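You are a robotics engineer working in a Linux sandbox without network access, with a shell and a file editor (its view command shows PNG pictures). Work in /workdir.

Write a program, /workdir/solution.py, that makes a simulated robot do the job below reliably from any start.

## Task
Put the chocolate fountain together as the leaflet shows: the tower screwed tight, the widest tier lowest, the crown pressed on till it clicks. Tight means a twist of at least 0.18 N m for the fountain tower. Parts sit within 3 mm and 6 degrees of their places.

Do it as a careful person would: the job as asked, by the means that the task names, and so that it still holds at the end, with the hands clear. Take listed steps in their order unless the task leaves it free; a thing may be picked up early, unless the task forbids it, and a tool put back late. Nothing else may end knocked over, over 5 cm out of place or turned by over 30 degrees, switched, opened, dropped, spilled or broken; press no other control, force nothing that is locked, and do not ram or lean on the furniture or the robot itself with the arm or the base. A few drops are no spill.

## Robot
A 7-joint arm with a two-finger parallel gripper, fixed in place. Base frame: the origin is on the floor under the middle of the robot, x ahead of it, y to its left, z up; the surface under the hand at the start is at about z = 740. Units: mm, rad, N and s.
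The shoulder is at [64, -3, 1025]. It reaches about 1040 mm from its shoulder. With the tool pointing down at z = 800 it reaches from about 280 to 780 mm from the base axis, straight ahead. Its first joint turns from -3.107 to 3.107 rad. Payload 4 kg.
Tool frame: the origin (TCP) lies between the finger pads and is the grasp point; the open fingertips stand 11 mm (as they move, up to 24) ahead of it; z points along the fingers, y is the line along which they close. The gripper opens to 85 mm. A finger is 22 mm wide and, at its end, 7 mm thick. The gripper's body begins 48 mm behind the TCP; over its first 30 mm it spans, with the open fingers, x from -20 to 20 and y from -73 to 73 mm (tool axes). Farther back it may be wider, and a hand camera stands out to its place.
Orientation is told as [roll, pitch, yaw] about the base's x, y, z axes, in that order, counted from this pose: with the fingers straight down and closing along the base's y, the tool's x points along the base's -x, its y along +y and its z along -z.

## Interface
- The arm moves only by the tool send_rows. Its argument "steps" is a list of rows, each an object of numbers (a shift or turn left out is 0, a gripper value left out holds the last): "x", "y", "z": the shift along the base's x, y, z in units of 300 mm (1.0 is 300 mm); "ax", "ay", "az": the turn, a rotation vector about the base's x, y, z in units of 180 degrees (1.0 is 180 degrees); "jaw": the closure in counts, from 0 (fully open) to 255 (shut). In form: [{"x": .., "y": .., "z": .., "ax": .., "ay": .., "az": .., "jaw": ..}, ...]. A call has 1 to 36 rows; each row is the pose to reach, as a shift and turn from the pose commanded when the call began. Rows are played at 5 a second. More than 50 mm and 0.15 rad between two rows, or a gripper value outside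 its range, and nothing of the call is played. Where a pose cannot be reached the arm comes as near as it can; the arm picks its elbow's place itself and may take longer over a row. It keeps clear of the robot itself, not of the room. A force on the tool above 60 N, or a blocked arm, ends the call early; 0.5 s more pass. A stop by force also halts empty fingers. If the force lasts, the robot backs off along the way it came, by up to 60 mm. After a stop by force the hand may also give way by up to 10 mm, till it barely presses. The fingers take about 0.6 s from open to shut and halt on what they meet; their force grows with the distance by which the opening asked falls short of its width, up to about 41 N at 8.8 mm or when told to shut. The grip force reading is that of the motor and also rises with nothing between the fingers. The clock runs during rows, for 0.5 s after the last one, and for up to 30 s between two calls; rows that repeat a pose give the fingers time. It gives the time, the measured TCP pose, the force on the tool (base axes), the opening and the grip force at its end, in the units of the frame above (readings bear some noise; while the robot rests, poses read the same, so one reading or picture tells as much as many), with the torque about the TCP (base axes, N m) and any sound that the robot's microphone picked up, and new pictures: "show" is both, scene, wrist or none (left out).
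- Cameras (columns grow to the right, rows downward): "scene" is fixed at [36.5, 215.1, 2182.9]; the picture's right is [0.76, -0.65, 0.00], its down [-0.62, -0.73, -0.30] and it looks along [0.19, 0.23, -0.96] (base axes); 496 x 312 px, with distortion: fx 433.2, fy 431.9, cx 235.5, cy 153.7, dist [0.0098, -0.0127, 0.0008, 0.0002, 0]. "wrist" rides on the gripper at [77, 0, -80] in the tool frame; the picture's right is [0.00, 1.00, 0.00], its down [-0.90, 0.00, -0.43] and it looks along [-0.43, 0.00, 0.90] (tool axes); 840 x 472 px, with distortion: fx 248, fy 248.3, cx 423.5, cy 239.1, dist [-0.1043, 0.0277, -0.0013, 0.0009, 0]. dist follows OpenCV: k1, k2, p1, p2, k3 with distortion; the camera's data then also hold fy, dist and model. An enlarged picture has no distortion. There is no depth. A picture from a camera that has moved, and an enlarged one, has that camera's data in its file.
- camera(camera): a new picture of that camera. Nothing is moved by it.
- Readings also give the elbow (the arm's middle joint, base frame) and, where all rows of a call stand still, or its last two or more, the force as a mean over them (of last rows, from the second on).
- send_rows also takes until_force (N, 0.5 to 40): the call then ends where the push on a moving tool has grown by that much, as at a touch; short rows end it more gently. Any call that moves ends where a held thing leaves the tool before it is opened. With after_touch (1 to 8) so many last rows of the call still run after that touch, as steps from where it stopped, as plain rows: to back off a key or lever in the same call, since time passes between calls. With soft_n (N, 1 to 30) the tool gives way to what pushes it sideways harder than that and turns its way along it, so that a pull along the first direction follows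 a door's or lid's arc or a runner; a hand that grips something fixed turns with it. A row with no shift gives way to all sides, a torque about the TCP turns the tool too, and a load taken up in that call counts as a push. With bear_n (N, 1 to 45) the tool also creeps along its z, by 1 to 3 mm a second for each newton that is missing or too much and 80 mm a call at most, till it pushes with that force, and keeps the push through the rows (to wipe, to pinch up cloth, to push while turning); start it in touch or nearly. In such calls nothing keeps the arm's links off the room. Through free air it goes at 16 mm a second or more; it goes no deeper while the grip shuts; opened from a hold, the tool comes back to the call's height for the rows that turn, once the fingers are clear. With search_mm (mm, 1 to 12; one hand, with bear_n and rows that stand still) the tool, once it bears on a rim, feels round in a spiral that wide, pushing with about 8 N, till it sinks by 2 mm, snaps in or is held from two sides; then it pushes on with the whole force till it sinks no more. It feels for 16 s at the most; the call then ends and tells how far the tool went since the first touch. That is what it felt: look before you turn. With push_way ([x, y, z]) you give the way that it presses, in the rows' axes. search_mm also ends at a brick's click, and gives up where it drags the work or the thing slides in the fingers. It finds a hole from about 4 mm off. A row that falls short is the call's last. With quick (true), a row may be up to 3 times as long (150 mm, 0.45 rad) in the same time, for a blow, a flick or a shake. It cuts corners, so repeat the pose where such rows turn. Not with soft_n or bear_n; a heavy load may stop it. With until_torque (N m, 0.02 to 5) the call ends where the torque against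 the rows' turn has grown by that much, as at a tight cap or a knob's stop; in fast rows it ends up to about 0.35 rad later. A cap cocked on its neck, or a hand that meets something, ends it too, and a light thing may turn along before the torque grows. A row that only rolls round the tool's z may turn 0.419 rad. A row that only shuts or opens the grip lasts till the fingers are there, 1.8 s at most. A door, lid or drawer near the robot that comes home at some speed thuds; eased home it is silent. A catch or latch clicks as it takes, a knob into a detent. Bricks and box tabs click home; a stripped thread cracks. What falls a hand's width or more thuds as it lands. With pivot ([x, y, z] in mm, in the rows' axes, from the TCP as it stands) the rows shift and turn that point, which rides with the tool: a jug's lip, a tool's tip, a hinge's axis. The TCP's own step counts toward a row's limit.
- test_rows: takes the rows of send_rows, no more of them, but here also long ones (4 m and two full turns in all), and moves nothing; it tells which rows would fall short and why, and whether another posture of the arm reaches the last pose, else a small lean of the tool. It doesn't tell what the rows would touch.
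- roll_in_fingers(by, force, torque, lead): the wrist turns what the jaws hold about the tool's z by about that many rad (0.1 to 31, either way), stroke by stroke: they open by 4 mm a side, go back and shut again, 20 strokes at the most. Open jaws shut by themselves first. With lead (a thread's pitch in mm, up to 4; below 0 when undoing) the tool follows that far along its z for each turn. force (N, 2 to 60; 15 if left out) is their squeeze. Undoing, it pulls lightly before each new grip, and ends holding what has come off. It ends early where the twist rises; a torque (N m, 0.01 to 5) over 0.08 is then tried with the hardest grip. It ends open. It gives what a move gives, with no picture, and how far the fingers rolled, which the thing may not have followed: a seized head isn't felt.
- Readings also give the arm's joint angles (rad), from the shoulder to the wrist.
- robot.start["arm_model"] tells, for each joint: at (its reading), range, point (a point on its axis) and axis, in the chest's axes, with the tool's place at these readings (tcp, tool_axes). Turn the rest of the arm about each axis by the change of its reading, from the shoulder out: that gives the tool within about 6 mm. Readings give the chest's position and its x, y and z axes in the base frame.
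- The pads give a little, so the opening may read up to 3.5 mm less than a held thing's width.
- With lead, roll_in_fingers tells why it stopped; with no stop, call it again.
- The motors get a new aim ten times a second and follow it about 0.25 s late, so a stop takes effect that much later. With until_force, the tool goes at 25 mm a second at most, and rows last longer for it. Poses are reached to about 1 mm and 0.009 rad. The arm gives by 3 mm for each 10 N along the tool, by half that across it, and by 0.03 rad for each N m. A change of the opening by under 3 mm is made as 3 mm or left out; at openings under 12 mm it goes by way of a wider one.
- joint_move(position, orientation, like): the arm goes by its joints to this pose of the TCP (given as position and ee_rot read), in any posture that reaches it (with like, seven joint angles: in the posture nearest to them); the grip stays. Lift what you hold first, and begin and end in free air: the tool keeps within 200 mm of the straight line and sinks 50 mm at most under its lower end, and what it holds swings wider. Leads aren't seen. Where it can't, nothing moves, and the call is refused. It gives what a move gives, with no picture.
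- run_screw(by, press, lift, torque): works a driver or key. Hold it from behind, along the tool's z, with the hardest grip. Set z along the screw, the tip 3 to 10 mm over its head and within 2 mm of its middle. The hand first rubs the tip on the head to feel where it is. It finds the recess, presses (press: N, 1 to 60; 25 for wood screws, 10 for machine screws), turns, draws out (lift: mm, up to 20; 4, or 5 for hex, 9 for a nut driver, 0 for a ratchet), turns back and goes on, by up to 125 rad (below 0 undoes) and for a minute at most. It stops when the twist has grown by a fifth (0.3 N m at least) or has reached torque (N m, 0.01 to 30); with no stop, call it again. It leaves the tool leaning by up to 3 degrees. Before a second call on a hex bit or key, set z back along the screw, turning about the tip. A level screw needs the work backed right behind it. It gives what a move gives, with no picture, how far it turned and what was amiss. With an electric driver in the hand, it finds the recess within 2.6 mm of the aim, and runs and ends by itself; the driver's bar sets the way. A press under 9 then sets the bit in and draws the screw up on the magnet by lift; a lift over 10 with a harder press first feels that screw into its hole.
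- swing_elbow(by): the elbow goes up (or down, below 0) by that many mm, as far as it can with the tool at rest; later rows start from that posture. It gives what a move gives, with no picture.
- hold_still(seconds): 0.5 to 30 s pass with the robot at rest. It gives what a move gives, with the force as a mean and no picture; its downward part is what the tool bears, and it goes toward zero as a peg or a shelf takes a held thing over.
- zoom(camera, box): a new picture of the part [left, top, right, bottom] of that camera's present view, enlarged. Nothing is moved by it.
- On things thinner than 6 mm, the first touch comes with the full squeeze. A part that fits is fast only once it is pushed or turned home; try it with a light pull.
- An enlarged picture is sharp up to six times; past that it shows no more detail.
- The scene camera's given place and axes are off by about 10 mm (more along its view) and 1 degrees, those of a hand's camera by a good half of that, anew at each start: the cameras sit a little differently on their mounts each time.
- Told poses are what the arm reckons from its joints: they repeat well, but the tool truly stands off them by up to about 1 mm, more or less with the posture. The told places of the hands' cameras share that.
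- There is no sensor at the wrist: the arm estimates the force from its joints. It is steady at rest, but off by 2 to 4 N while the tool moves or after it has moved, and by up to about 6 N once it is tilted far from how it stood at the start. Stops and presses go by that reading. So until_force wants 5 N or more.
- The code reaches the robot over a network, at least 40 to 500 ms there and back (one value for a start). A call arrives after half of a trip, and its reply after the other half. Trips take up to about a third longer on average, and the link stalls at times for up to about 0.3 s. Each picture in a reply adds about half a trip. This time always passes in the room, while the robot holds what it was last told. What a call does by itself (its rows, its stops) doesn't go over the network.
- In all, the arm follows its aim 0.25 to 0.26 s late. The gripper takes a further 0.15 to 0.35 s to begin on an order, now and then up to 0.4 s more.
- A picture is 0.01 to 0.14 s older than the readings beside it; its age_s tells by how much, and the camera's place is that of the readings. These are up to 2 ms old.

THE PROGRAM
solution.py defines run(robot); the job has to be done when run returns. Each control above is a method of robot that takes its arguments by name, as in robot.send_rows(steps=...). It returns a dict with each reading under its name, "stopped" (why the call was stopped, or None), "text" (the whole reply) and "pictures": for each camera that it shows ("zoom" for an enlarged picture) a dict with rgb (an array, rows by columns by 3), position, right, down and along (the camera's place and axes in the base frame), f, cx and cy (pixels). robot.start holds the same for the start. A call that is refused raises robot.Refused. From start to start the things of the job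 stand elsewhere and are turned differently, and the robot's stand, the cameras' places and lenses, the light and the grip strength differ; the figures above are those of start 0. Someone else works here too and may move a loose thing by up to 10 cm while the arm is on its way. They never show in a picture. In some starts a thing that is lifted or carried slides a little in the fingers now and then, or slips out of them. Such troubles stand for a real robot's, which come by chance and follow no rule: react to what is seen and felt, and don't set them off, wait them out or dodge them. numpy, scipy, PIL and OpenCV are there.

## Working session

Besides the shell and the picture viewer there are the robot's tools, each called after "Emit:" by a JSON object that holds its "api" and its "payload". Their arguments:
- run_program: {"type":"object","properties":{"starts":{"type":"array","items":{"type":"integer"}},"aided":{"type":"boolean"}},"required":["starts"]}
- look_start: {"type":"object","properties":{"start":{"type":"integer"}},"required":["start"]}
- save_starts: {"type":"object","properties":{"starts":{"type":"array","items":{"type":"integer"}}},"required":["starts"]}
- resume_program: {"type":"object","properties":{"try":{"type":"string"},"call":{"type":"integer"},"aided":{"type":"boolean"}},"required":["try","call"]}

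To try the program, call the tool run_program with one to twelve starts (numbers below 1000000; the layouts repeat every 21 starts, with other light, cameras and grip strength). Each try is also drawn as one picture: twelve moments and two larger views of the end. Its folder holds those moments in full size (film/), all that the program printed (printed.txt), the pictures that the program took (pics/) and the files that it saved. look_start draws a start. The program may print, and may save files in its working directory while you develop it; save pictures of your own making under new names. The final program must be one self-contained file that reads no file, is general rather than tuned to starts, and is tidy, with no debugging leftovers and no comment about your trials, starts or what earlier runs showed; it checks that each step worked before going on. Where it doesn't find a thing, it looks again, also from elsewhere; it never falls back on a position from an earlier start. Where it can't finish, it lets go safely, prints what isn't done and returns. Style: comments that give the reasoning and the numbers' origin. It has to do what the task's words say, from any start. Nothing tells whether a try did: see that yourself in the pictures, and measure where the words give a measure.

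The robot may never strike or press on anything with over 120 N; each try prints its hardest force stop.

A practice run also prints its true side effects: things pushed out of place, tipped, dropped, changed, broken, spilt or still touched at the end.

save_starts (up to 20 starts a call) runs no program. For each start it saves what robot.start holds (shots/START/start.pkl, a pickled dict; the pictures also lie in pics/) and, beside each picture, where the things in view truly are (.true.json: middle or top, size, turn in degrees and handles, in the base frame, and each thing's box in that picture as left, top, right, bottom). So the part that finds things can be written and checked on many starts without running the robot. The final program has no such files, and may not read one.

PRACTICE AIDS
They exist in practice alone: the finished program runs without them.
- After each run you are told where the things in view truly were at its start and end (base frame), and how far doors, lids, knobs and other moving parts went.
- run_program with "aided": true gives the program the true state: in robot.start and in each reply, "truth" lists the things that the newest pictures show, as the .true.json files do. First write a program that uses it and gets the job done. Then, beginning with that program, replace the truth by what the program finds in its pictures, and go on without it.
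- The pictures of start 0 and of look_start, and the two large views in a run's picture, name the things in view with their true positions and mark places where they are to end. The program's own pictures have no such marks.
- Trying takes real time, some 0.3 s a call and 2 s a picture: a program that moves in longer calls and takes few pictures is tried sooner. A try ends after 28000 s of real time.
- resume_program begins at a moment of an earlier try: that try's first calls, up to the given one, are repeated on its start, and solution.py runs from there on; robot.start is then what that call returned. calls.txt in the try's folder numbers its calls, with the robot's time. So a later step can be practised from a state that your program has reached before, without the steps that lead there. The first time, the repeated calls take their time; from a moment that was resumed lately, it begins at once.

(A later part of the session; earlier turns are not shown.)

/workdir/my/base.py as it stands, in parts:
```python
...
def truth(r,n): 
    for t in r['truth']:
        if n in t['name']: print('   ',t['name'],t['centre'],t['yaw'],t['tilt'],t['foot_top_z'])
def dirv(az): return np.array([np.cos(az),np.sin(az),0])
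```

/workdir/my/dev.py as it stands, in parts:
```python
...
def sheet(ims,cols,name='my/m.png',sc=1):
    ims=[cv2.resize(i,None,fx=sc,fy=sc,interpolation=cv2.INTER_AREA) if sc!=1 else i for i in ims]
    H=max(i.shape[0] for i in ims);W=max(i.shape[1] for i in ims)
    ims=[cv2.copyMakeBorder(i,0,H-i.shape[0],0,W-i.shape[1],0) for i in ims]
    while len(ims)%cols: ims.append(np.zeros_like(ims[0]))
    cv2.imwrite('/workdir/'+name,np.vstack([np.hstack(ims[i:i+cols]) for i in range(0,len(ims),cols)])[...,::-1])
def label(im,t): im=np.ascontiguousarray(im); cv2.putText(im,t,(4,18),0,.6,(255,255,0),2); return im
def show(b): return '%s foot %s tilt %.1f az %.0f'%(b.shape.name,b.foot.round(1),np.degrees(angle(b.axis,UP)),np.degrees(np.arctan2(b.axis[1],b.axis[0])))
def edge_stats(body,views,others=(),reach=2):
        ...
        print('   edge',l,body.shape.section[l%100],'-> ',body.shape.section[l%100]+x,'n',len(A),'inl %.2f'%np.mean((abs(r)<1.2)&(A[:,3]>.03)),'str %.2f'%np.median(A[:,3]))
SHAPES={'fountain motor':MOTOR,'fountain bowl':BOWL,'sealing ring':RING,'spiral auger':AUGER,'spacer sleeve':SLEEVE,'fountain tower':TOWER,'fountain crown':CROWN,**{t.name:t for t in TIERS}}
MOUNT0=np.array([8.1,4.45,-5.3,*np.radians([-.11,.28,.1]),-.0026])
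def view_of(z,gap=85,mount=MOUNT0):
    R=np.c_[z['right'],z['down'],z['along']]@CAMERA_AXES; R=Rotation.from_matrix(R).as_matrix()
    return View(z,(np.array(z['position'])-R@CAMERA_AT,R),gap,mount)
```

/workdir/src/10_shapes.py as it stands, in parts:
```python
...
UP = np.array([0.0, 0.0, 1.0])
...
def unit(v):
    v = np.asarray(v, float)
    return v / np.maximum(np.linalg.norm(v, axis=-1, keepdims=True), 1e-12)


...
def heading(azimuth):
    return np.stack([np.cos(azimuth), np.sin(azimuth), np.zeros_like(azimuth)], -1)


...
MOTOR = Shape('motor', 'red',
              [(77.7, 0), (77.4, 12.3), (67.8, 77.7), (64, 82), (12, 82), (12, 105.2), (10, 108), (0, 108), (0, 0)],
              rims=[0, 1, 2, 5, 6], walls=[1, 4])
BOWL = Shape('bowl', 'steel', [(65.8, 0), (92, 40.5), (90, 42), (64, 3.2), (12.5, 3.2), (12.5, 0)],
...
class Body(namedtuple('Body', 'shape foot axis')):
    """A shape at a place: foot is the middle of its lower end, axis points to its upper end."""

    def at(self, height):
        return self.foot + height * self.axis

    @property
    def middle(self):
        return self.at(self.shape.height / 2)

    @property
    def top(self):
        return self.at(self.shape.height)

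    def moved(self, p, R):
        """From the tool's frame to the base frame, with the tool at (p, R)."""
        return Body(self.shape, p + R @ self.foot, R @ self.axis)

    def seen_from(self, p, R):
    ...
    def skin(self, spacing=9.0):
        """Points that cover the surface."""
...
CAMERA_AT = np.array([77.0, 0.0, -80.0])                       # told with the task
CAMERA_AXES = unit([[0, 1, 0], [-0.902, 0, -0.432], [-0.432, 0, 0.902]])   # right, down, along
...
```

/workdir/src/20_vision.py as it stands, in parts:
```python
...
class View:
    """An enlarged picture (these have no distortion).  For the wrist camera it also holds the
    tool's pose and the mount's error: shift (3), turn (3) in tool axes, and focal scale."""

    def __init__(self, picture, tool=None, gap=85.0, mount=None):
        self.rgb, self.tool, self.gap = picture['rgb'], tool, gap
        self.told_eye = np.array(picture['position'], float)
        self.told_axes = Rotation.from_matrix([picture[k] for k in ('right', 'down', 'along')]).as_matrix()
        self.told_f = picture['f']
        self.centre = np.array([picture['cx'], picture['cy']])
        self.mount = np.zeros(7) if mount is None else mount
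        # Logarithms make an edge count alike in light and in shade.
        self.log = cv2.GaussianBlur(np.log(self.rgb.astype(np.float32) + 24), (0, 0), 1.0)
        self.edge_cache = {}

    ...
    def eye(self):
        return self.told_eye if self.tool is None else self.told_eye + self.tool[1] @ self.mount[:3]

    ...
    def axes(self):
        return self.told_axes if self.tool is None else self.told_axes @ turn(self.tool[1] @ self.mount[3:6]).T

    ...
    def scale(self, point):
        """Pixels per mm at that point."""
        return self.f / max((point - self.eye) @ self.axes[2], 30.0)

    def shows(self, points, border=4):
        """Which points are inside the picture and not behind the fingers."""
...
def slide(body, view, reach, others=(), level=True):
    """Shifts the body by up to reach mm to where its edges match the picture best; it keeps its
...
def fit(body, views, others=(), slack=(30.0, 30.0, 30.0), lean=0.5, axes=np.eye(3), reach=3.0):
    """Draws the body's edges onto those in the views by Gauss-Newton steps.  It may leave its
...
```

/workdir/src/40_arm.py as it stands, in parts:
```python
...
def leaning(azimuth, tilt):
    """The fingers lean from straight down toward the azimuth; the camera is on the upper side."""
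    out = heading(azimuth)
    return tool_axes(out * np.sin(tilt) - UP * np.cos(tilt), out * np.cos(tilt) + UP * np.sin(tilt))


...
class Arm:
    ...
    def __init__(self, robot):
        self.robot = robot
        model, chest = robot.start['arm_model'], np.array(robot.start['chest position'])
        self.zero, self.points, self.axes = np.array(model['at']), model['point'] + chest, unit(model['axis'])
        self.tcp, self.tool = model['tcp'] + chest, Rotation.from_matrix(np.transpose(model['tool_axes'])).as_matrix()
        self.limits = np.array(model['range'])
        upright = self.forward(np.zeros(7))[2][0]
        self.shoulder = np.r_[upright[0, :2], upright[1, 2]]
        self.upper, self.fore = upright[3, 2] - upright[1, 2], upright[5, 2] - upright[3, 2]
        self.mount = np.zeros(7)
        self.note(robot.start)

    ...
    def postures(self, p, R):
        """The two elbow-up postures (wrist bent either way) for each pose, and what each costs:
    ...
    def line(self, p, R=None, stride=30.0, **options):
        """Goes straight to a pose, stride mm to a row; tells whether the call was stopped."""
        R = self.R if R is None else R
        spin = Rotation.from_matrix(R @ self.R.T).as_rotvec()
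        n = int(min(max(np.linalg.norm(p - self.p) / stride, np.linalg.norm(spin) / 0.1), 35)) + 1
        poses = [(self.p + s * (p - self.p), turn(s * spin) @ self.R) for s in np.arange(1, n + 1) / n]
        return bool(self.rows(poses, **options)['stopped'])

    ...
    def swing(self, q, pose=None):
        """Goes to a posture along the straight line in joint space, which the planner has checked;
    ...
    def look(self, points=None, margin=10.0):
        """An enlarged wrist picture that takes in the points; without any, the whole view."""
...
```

View /workdir/my/m.png

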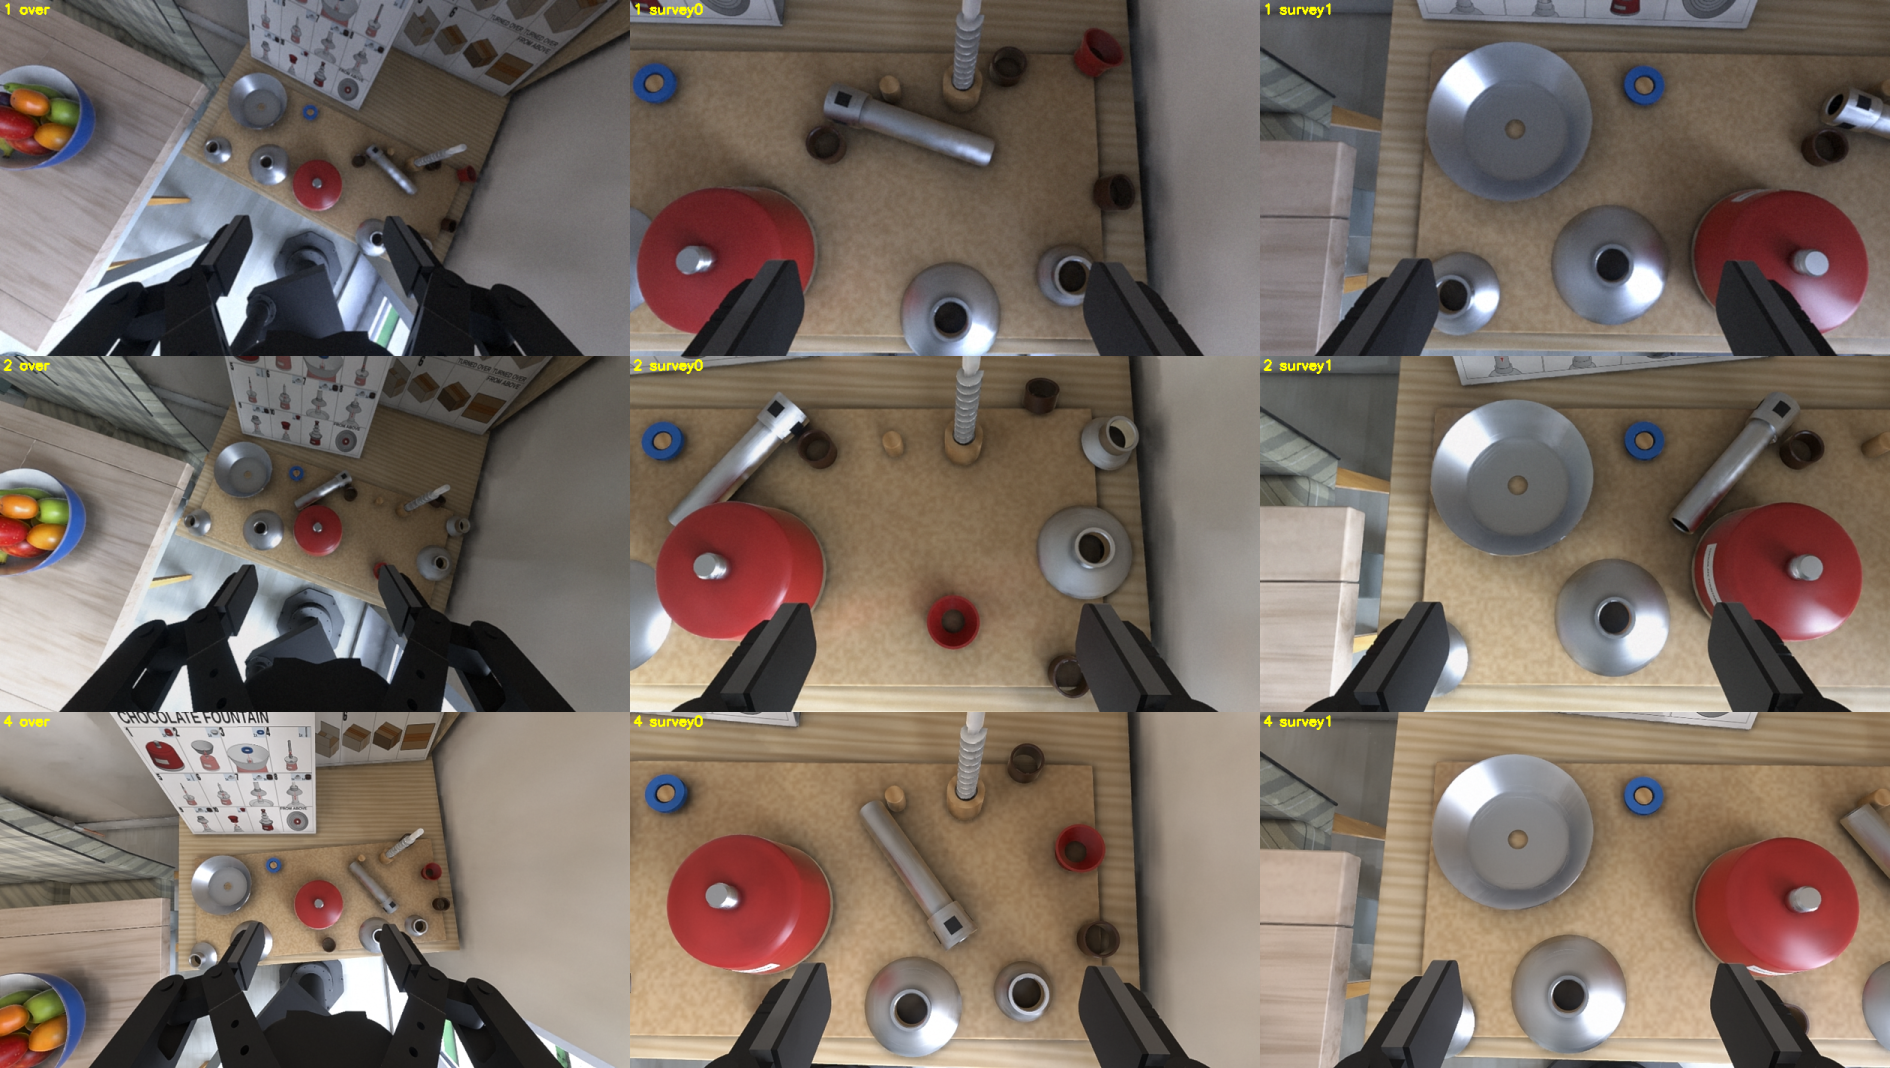

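```bash
cd /workdir && python - <<'E'
import pickle,numpy as np
for s in (0,1,2,3,7):
    S=pickle.load(open(f'shots/{s}/start.pkl','rb'))
    w=S['pictures']['wrist']; print({k:v for k,v in w.items() if k not in('rgb','position','right','down','along')}, w['rgb'].shape)
    w=S['pictures']['scene']; print({k:v for k,v in w.items() if k not in('rgb','right','down','along')}, w['rgb'].shape)
D=pickle.load(open(f'runs/013_start1/views.pkl','rb'))
for k in D:
    if k.startswith(('cal','sur','over')):
        p=D[k]['pic']; R=D[k]['tool'][1]
        print(k,p['f'],p['cx'],p['cy'],(np.array([p['right'],p['down'],p['along']])@R).round(3).tolist(),((p['position']-D[k]['tool'][0])@R).round(1))
E
cat > my/t2.py <<'E'
exec(open('/workdir/my/dev.py').read())
ims=[]
for s in (1,2,4):
    D=pickle.load(open(f'runs/013_start{s}/views.pkl','rb'))
    for k in range(5):
        if 'cal%d'%k in D: ims.append(label(D['cal%d'%k]['pic']['rgb'].copy(),f'{s} {k}'))
sheet(ims,5,sc=.45)
E
python my/t2.py
```

```text
{'f': 248.0, 'cx': 423.5, 'cy': 239.1, 'fy': 248.3, 'dist': array([-0.1043,  0.0277, -0.0013,  0.0009,  0.    ]), 'model': 'radial', 'age_s': 0.097} (472, 840, 3)
{'position': array([  36.5,  215.1, 2182.9]), 'f': 433.2, 'cx': 235.5, 'cy': 153.7, 'fy': 431.9, 'dist': array([ 0.0098, -0.0127,  0.0008,  0.0002,  0.    ]), 'model': 'radial', 'age_s': 0.103} (312, 496, 3)
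{'f': 248.0, 'cx': 423.5, 'cy': 239.1, 'fy': 248.3, 'dist': array([-0.1043,  0.0277, -0.0013,  0.0009,  0.    ]), 'model': 'radial', 'age_s': 0.089} (472, 840, 3)
{'position': array([  10.5,  355.4, 1870.7]), 'f': 405.7, 'cx': 235.5, 'cy': 153.7, 'fy': 404.4, 'dist': array([ 0.0098, -0.0127,  0.0008,  0.0002,  0.    ]), 'model': 'radial', 'age_s': 0.104} (312, 496, 3)
{'f': 248.0, 'cx': 423.5, 'cy': 239.1, 'fy': 248.3, 'dist': array([-0.1043,  0.0277, -0.0013,  0.0009,  0.    ]), 'model': 'radial', 'age_s': 0.095} (472, 840, 3)
{'position': array([ 117.2,  178.2, 1822.1]), 'f': 433.2, 'cx': 235.5, 'cy': 153.7, 'fy': 431.9, 'dist': array([ 0.0098, -0.0127,  0.0008,  0.0002,  0.    ]), 'model': 'radial', 'age_s': 0.071} (312, 496, 3)
{'f': 248.0, 'cx': 423.5, 'cy': 239.1, 'fy': 248.3, 'dist': array([-0.1043,  0.0277, -0.0013,  0.0009,  0.    ]), 'model': 'radial', 'age_s': 0.03} (472, 840, 3)
{'position': array([ 367.2,  -35.5, 1809. ]), 'f': 387.8, 'cx': 235.5, 'cy': 153.7, 'fy': 386.6, 'dist': array([ 0.0098, -0.0127,  0.0008,  0.0002,  0.    ]), 'model': 'radial', 'age_s': 0.046} (312, 496, 3)
{'f': 248.0, 'cx': 423.5, 'cy': 239.1, 'fy': 248.3, 'dist': array([-0.1043,  0.0277, -0.0013,  0.0009,  0.    ]), 'model': 'radial', 'age_s': 0.03} (472, 840, 3)
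{'position': array([ 182.1,  -90.7, 2126.6]), 'f': 433.2, 'cx': 235.5, 'cy': 153.7, 'fy': 431.9, 'dist': array([ 0.0098, -0.0127,  0.0008,  0.0002,  0.    ]), 'model': 'radial', 'age_s': 0.099} (312, 496, 3)
over 229.7 423.6 239.5 [[-0.001, 1.0, 0.001], [-0.902, -0.0, -0.432], [-0.432, -0.001, 0.902]] [ 77.1   0.1 -79.8]
survey0 496.1 418.8 245.2 [[0.002, 1.0, -0.001], [-0.902, 0.001, -0.432], [-0.432, 0.002, 0.902]] [ 77.4  -0.2 -79.8]
survey1 493.0 423.6 244.0 [[0.0, 1.0, 0.0], [-0.902, 0.0, -0.432], [-0.432, -0.0, 0.902]] [ 76.8   0.  -79.5]
cal0 916.9 420.6 237.2 [[0.0, 1.0, 0.0], [-0.902, 0.0, -0.431], [-0.431, -0.0, 0.902]] [ 76.7   0.2 -79.2]
cal1 749.5 166.8 408.9 [[0.001, 1.0, 0.0], [-0.902, 0.001, -0.432], [-0.432, 0.0, 0.902]] [ 77.    0.3 -79.5]
cal2 853.8 754.3 363.5 [[-0.001, 1.0, 0.001], [-0.902, -0.0, -0.431], [-0.431, -0.001, 0.902]] [ 76.7   0.6 -79.8]
cal3 743.9 203.0 268.9 [[-0.001, 1.0, 0.002], [-0.903, 0.0, -0.429], [-0.429, -0.002, 0.903]] [ 76.7   0.2 -79.9]
cal4 640.3 610.6 485.0 [[0.002, 1.0, -0.001], [-0.902, 0.001, -0.431], [-0.431, 0.002, 0.902]] [ 77.    0.  -79.5]
```

View /workdir/my/m.png

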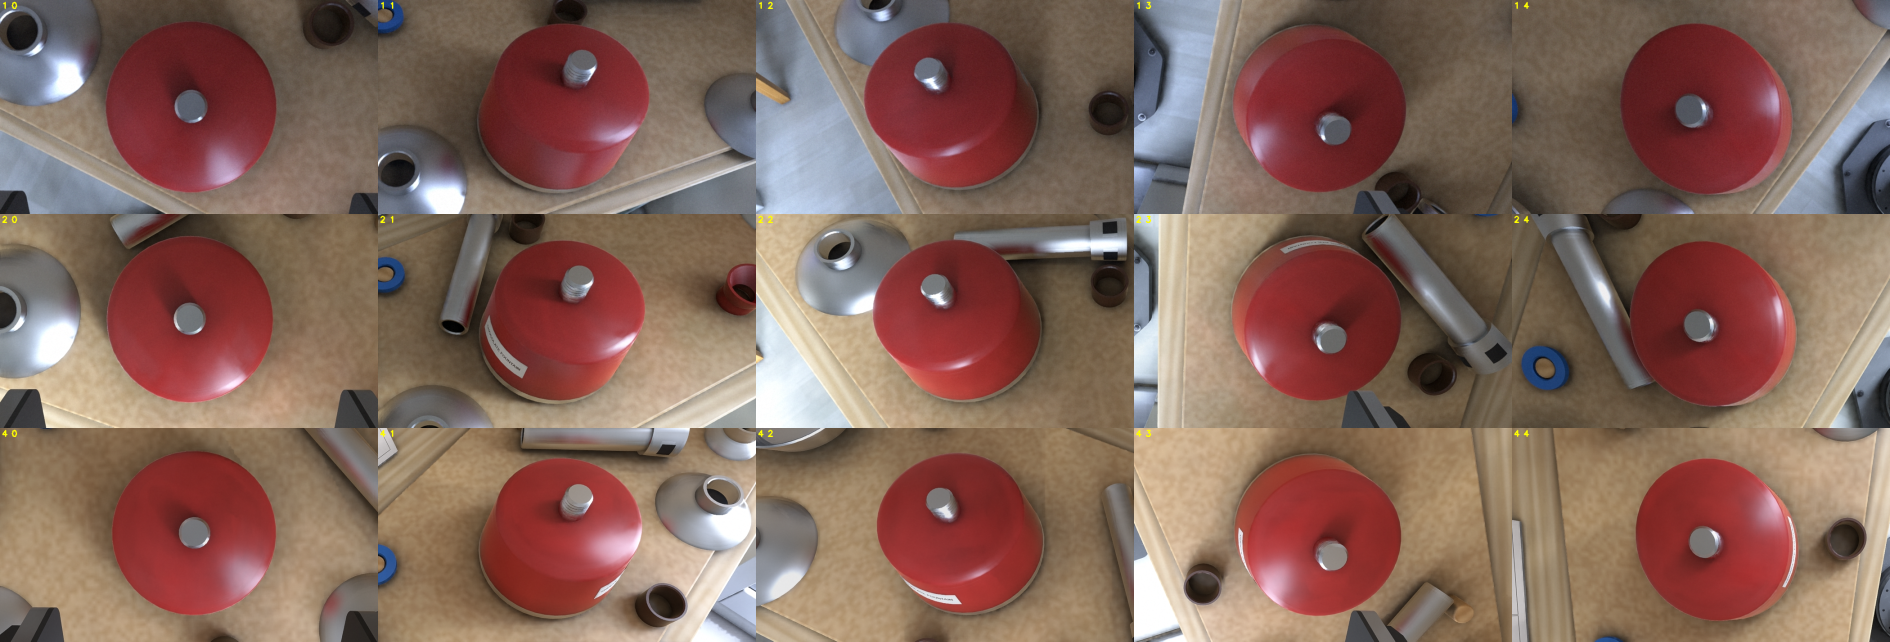

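```bash
cd /workdir && python - <<'E'
import re
s=open('src/10_shapes.py').read()
s=s.replace("(67.8, 77.7), (64, 82), (12, 82), (12, 105.2)","(67.8, 77.7), (60, 82), (12, 85), (12, 105.2)")
open('src/10_shapes.py','w').write(s)
s=open('src/20_vision.py').read()
s=s.replace("""tool's pose and the mount's error: shift (3), turn (3) in tool axes, and focal scale.""","""tool's pose and the error of the camera's mount: a shift and a turn in the tool's axes.""")
s=s.replace("self.told_f = picture['f']\n        self.centre = np.array([picture['cx'], picture['cy']])","self.f, self.centre = picture['f'], np.array([picture['cx'], picture['cy']])")
s=s.replace("np.zeros(7) if mount","np.zeros(6) if mount").replace("self.mount[3:6]","self.mount[3:]")
s=s.replace("""    @property
    def f(self):
        return self.told_f * (1 + self.mount[6])

""","")
s+='''

def calibrate(motor, views):
    """Finds the error of the wrist camera's mount from views of the motor out of several
    directions: with the right mount they all put it at one place on the board.  Sets the mount,
    which the views share, and gives the motor and by how much the views still disagree."""
    mount, misfit = views[0].mount, np.inf
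    for reach in (25, 3, 3):
        sightings = []
        for view in views:
            seen = fit(slide(motor, view, reach, level=False)[1], [view], lean=0.01)
            if seen.match > 0.4:
                spread = np.linalg.inv(seen.weight[:3, :3] + 1e-3 * np.eye(3)) + 0.3 ** 2 * np.eye(3)
                sightings.append((view, view.axes @ (seen.body.middle - view.eye),
                                  np.linalg.cholesky(np.linalg.inv(view.axes @ spread @ view.axes.T)).T))
        if len(sightings) < 4:
            return motor, np.inf

        def errors(x):
            mount[:] = x[:6]
            middle = np.r_[x[6:], motor.middle[2]]
            return np.concatenate([w @ (view.axes @ (middle - view.eye) - c) for view, c, w in sightings]
                                  + [x[:3] / 8, x[3:6] / 0.012])       # the told errors of the mount

        x = least_squares(errors, np.r_[mount, motor.foot[:2]], x_scale=[1, 1, 1, .003, .003, .003, 1, 1]).x
        misfit = np.abs(errors(x)[:-6]).max()
        motor = motor._replace(foot=np.r_[x[6:], motor.foot[2]])
    return motor, misfit
'''
open('src/20_vision.py','w').write(s)
s=open('src/40_arm.py').read()
s=s.replace("self.mount = np.zeros(7)","self.mount = np.zeros(6)")
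open('src/40_arm.py','w').write(s)
s=open('my/dev.py').read()
s=s.replace(",-.0026])","])")
open('my/dev.py','w').write(s)
E
cat > my/t2.py <<'E'
exec(open('/workdir/my/dev.py').read())
ims=[]
for s in (1,2,4):
    D=pickle.load(open(f'runs/013_start{s}/views.pkl','rb'))
    mount=np.zeros(6)
    V=[view_of(D['cal%d'%k]['pic'],85,mount) for k in range(5)]
    c=[t for t in D['truth'] if t['name']=='fountain motor'][0]['centre']
    t=time.time(); M,mis=calibrate(Body(MOTOR,np.array([c[0]+5,c[1]-6,752.]),UP),V)
    print(s,c,show(M),'misfit %.2f'%mis,mount[:3],np.degrees(mount[3:]),'%.1f s'%(time.time()-t))
    print([round(fit(M,[v]).match,2) for v in V], show(fit(M,V).body))
    edge_stats(M,V)
    for k in ('survey0','survey1'):
        v=view_of(D[k]['pic'],85,mount)
        for t in D['truth']:
            if t['name'] in SHAPES and t['tilt']==0:
                b=Body(SHAPES[t['name']],np.array([*t['centre'][:2],t['foot_top_z'][0]]),UP)
                if not v.shows(b.middle[None])[0]: continue
                f=fit(slide(b,v,10)[1],[v],slack=(20,20,.1),lean=.001)
                print('   ',k,t['name'],(f.body.foot-b.foot).round(1),'%.2f'%f.match)
E
python my/t2.py
```

```text
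1 [220.0, 472.0, 806.0] motor foot [220.5 471.2 752. ] tilt 0.0 az 0 misfit 2.66 [-2.21 -0.12  2.35] [ 0.11 -0.05 -0.31] 0.3 s
[0.91, 0.63, 0.71, 0.69, 0.78] motor foot [220.5 470.8 752.3] tilt 0.3 az 92
   edge 0 [77.7  0. ] ->  [77.45 -1.55] n 120 inl 0.53 str 0.15
   edge 1 [77.4 12.3] ->  [77.67 15.74] n 164 inl 0.84 str 0.23
   edge 2 [67.8 77.7] ->  [67.74 78.18] n 411 inl 0.81 str 0.30
   edge 5 [ 12.  105.2] ->  [ 12.02 105.39] n 220 inl 0.69 str 0.51
   edge 6 [ 10. 108.] ->  [  9.96 108.58] n 240 inl 0.75 str 0.31
   edge 101 [77.4 12.3] ->  [77.64 12.33] n 96 inl 0.45 str 0.27
   edge 104 [12. 85.] ->  [11.89 85.  ] n 24 inl 0.75 str 0.60
    survey0 fountain motor [-1.1 -0.2 -0. ] 0.69
    survey0 sealing ring [-0.8 -1.2 -0. ] 0.79
    survey0 spiral auger [-0.5 -0.6  0. ] 0.84
    survey0 spacer sleeve [-0.6 -0.8 -0. ] 0.57
    survey0 wide tier [-0.9 -1.6  0. ] 0.80
    survey0 spacer sleeve [-0.5 -0.7 -0. ] 0.71
    survey0 narrowest tier [ 1.3 -4.8  0. ] 0.61
    survey1 fountain bowl [-0.5 -0.7  0. ] 0.69
    survey1 sealing ring [-0.8 -2.  -0. ] 0.69
    survey1 widest tier [-0.4 -1.8  0. ] 0.69
    survey1 spacer sleeve [-1.3 -2.  -0. ] 0.66
    survey1 narrow tier [-0.9 -1.7  0. ] 0.89
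2 [291.0, 476.0, 806.0] motor foot [289.9 475.7 752. ] tilt 0.0 az 0 misfit 4.34 [ 0.23  0.57 -6.07] [ 0.38 -0.34  0.1 ] 0.3 s
[0.86, 0.65, 0.73, 0.72, 0.78] motor foot [289.8 475.8 752.5] tilt 0.1 az -58
   edge 0 [77.7  0. ] ->  [77.45 -0.87] n 120 inl 0.61 str 0.18
   edge 1 [77.4 12.3] ->  [77.74 16.24] n 164 inl 0.86 str 0.30
   edge 2 [67.8 77.7] ->  [67.73 78.13] n 409 inl 0.67 str 0.33
   edge 5 [ 12.  105.2] ->  [ 11.94 105.37] n 222 inl 0.67 str 0.57
   edge 6 [ 10. 108.] ->  [  9.98 108.73] n 240 inl 0.76 str 0.41
   edge 101 [77.4 12.3] ->  [77.87 12.37] n 96 inl 0.64 str 0.32
   edge 104 [12. 85.] ->  [11.9 85. ] n 24 inl 0.67 str 0.63
    survey0 fountain motor [-2.8  0.6 -0. ] 0.70
    survey0 sealing ring [-3.   0.3 -0. ] 0.88
    survey0 spiral auger [-1.   0.2  0. ] 0.82
    survey0 spacer sleeve [-1.9  0.  -0. ] 0.69
    survey0 wide tier [-3.  0. -0.] 0.85
    survey0 spacer sleeve [-2. -1. -0.] 0.63
    survey0 fountain crown [-2.7 -0.  -0. ] 0.93
    survey1 fountain motor [-1.4 -1.  -0. ] 0.67
    survey1 fountain bowl [-1.  -0.8  0. ] 0.72
    survey1 sealing ring [-2.1 -1.3 -0. ] 0.73
    survey1 widest tier [-1.  -1.5 -0. ] 0.82
    survey1 spacer sleeve [-1.5 -1.1 -0. ] 0.77
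4 [420.0, 306.0, 806.0] motor foot [420.1 305.2 752. ] tilt 0.0 az 0 misfit 2.84 [ 4.45 -3.71 -9.8 ] [ 0.24 -0.45 -0.66] 0.3 s
[0.91, 0.67, 0.69, 0.75, 0.78] motor foot [420.2 304.9 752.3] tilt 0.2 az 120
   edge 0 [77.7  0. ] ->  [77.57  3.57] n 118 inl 0.64 str 0.25
   edge 1 [77.4 12.3] ->  [77.48 14.82] n 164 inl 0.84 str 0.30
   edge 2 [67.8 77.7] ->  [67.86 77.82] n 410 inl 0.86 str 0.33
   edge 5 [ 12.  105.2] ->  [ 11.96 105.26] n 222 inl 0.76 str 0.57
   edge 6 [ 10. 108.] ->  [  9.97 108.21] n 240 inl 0.75 str 0.29
   edge 101 [77.4 12.3] ->  [77.51 12.31] n 96 inl 0.72 str 0.31
   edge 104 [12. 85.] ->  [11.85 85.  ] n 24 inl 0.62 str 0.61
    survey0 fountain motor [-0.1 -0.9 -0. ] 0.71
    survey0 sealing ring [ 0.3 -0.4 -0. ] 0.90
    survey0 spiral auger [ 0.2 -0.9  0. ] 0.88
    survey0 spacer sleeve [-0.2 -0.7 -0. ] 0.71
    survey0 wide tier [-0.1 -0.8  0. ] 0.88
    survey0 spacer sleeve [-0.4 -1.1  0. ] 0.69
    survey0 narrowest tier [-0.7 -1.5  0. ] 0.81
    survey0 fountain crown [ 0.  -1.4 -0. ] 0.87
    survey1 fountain motor [ 0.5 -1.4 -0. ] 0.71
    survey1 fountain bowl [0.9 0.4 0. ] 0.71
    survey1 sealing ring [ 0.4 -0.4  0. ] 0.87
    survey1 widest tier [ 0.4 -1.  -0. ] 0.87
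```

```bash
cd /workdir && sed -i 's/\[(77.7, 0), (77.4, 12.3), (67.8, 77.7), (60, 82), (12, 85), (12, 105.2), (10, 108), (0, 108), (0, 0)\]/[(77.5, 0), (77.7, 15.5), (67.8, 77.8), (60, 82), (12, 85), (12, 105), (10, 108.1), (0, 108.1), (0, 0)]/' src/10_shapes.py && python my/t2.py
```

```text
1 [220.0, 472.0, 806.0] motor foot [220.4 471.3 752. ] tilt 0.0 az 0 misfit 1.08 [-2.17  0.49  2.76] [ 0.23 -0.05 -0.3 ] 0.3 s
[0.91, 0.7, 0.75, 0.75, 0.81] motor foot [220.4 471.1 752. ] tilt 0.2 az 79
   edge 0 [77.5  0. ] ->  [76.93 -2.85] n 95 inl 0.54 str 0.18
   edge 1 [77.7 15.5] ->  [77.69 16.14] n 168 inl 0.92 str 0.23
   edge 2 [67.8 77.8] ->  [67.68 78.05] n 411 inl 0.84 str 0.30
   edge 5 [ 12. 105.] ->  [ 12.04 105.21] n 216 inl 0.73 str 0.50
   edge 6 [ 10.  108.1] ->  [  9.97 108.56] n 240 inl 0.91 str 0.32
   edge 101 [77.7 15.5] ->  [77.66 15.49] n 96 inl 0.71 str 0.27
   edge 104 [12. 85.] ->  [11.9 85. ] n 24 inl 0.88 str 0.59
    survey0 fountain motor [-1.  -0.1 -0. ] 0.73
    survey0 sealing ring [-1.1 -0.7 -0. ] 0.79
    survey0 spiral auger [-0.4 -0.3  0. ] 0.84
    survey0 spacer sleeve [-0.7 -0.5 -0. ] 0.57
    survey0 wide tier [-0.7 -1.3  0. ] 0.81
    survey0 spacer sleeve [-0.7 -0.3 -0. ] 0.71
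    survey0 narrowest tier [ 1.4 -4.3  0. ] 0.61
    survey1 fountain bowl [-0.5 -0.4  0. ] 0.70
    survey1 sealing ring [-1.  -1.6 -0. ] 0.69
    survey1 widest tier [-0.3 -1.5  0. ] 0.70
    survey1 spacer sleeve [-1.6 -1.1 -0. ] 0.64
    survey1 narrow tier [-0.8 -1.5  0. ] 0.88
2 [291.0, 476.0, 806.0] motor foot [289.9 475.8 752. ] tilt 0.0 az 0 misfit 1.94 [ 0.11  1.31 -5.54] [ 0.51 -0.33  0.08] 0.3 s
[0.85, 0.72, 0.77, 0.79, 0.8] motor foot [289.8 475.8 751.9] tilt 0.1 az 4
   edge 0 [77.5  0. ] ->  [77.33 -0.12] n 97 inl 0.51 str 0.21
   edge 1 [77.7 15.5] ->  [77.72 16.62] n 170 inl 0.86 str 0.33
   edge 2 [67.8 77.8] ->  [67.76 77.82] n 409 inl 0.72 str 0.32
   edge 5 [ 12. 105.] ->  [ 11.97 104.94] n 216 inl 0.65 str 0.57
   edge 6 [ 10.  108.1] ->  [  9.96 108.5 ] n 240 inl 0.78 str 0.42
   edge 101 [77.7 15.5] ->  [77.81 15.52] n 96 inl 0.84 str 0.32
   edge 104 [12. 85.] ->  [11.87 85.  ] n 24 inl 0.71 str 0.66
    survey0 fountain motor [-2.7  0.3 -0. ] 0.73
    survey0 sealing ring [-3.4  0.4 -0. ] 0.88
    survey0 spiral auger [-1.   0.4  0. ] 0.81
    survey0 spacer sleeve [-1.5  0.5 -0. ] 0.70
    survey0 wide tier [-3.   0.6 -0. ] 0.84
    survey0 spacer sleeve [-2.2 -0.9 -0. ] 0.62
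    survey0 fountain crown [-2.4  0.2 -0. ] 0.91
    survey1 fountain motor [-1.4 -0.3 -0. ] 0.68
    survey1 fountain bowl [-1.  -0.6  0. ] 0.73
    survey1 sealing ring [-2.3 -0.9 -0. ] 0.72
    survey1 widest tier [-0.8 -1.3 -0. ] 0.82
    survey1 spacer sleeve [-1.9 -0.3 -0. ] 0.76
4 [420.0, 306.0, 806.0] motor foot [420.1 305.3 752. ] tilt 0.0 az 0 misfit 0.72 [ 4.9  -2.94 -9.29] [ 0.37 -0.52 -0.63] 0.3 s
[0.91, 0.72, 0.73, 0.77, 0.79] motor foot [420.2 305.2 752. ] tilt 0.1 az 106
   edge 0 [77.5  0. ] ->  [77.67  4.78] n 97 inl 0.68 str 0.29
   edge 1 [77.7 15.5] ->  [77.58 15.42] n 170 inl 0.92 str 0.30
   edge 2 [67.8 77.8] ->  [67.82 77.72] n 410 inl 0.88 str 0.32
   edge 5 [ 12. 105.] ->  [ 11.98 105.3 ] n 218 inl 0.81 str 0.55
   edge 6 [ 10.  108.1] ->  [  9.99 108.17] n 240 inl 0.85 str 0.30
   edge 101 [77.7 15.5] ->  [77.63 15.49] n 96 inl 0.82 str 0.25
   edge 104 [12. 85.] ->  [11.82 85.  ] n 24 inl 0.83 str 0.62
    survey0 fountain motor [-0.2 -0.8 -0. ] 0.75
    survey0 sealing ring [-0.2 -0.1 -0. ] 0.90
    survey0 spiral auger [ 0.2 -0.8  0. ] 0.88
    survey0 spacer sleeve [-0.7 -0.5 -0. ] 0.72
    survey0 wide tier [-0.1 -0.7  0. ] 0.88
    survey0 spacer sleeve [-0.6 -0.7  0. ] 0.71
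    survey0 narrowest tier [-0.7 -1.2  0. ] 0.83
    survey0 fountain crown [-0.2 -1.  -0. ] 0.87
    survey1 fountain motor [ 0.2 -0.8 -0. ] 0.73
    survey1 fountain bowl [0.7 0.5 0. ] 0.71
    survey1 sealing ring [ 0.  -0.2 -0. ] 0.87
    survey1 widest tier [ 0.4 -0.8 -0. ] 0.87
```

```bash
cd /workdir && python - <<'E'
s=open('src/10_shapes.py').read()
s=s.replace("[(77.5, 0), (77.7, 15.5),","[(77.5, 0), (77.7, 16),").replace("rims=[0, 1, 2, 5, 6], walls=[1, 4])","rims=[1, 2, 5, 6], walls=[1, 4])").replace("(10, 108.1), (0, 108.1)","(10, 108.3), (0, 108.3)")
open('src/10_shapes.py','w').write(s)
E
cat > solution.py <<'E'
exec(open('/workdir/my/dev.py').read())
def run(robot):
    t00=time.time()
    a=Arm(robot); out={}
    def keep(n,v): out[n]=dict(rgb=v.rgb,position=v.told_eye,right=v.told_axes[0],down=v.told_axes[1],along=v.told_axes[2],f=v.f,cx=v.centre[0],cy=v.centre[1])
    T={t['name']:t for t in robot.start['truth']}
    B=T['fountain bowl']; y=np.radians(B['yaw']); u=heading(y); v=heading(y+np.pi/2)
    o=np.array(B['centre'])+291*u-63*v; o[2]=752
    S=robot.start['pictures']['scene']
    aim=S['position']+np.array(S['along'])*(752-S['position'][2])/S['along'][2]
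    c=np.array(T['fountain motor']['centre']) if 'fountain motor' in T else o
    az=np.arctan2(aim[1],aim[0]-60); print('aim',aim,'origin',o,'az',az,np.arctan2(o[1],o[0]-60))
    p=a.shoulder+heading(az)*380; p[2]=1110
    a.line(p,stride=40)
    def go(p,R):
        q,cost=a.postures(p,R); k=np.argmin(cost+.3*np.abs(q-a.q).sum(1))
        if not np.isfinite(cost[k]): print('no',p); return False
        a.swing(q[k],(p,R)); return True
    def cam(eye,azi,tilt): R=leaning(azi,tilt); return go(eye-R@CAMERA_AT,R)
    cam(a.shoulder+heading(az)*420+UP*260,az,.3); keep('over',a.look(aim+np.array([[i*600,j*600,0] for i in(-1,1) for j in(-1,1)])))
    z=robot.zoom(camera='wrist',box=[0,0,840,472]); print(list(z),z['text'][:300])
    for k,du in enumerate((200,-200)):
        eye=o+du*u-80*v+UP*470
        if not cam(eye,y+np.pi/2+.0,.35): continue
        P=np.array([o+(du+i*260)*u+jv*v for i in(-1,1) for jv in(-195,225)])
        keep('survey%d'%k,a.look(P,0))
    M=Body(MOTOR,c-UP*(c[2]-752),UP); az=np.arctan2(c[1],c[0]-60)
    for k,(da,tilt,dist,ox,oy) in enumerate(((0,.45,420,0,-.3),(-.8,.8,300,.45,-.3),(.5,.75,300,-.45,-.2),(1.3,.15,260,.3,0),(-1.4,.2,260,-.3,-.35))):
        R=leaning(az+da,tilt); ray=R@unit(np.array([ox,oy,1])@CAMERA_AXES); eye=M.at(80)-dist*ray
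        if go(eye-R@CAMERA_AT,R): keep('cal%d'%k,a.look(M.skin(30),18))
    r=robot.camera(camera='scene'); r2=robot.camera(camera='wrist')
    out['truth']=r['truth']+[t for t in r2['truth'] if t not in r['truth']]; out['truth0']=robot.start['truth']; out['board']=(o,y)
    pickle.dump(out,open('views.pkl','wb')); print('real %.0f'%(time.time()-t00))
E
```

```text
(no output)
```

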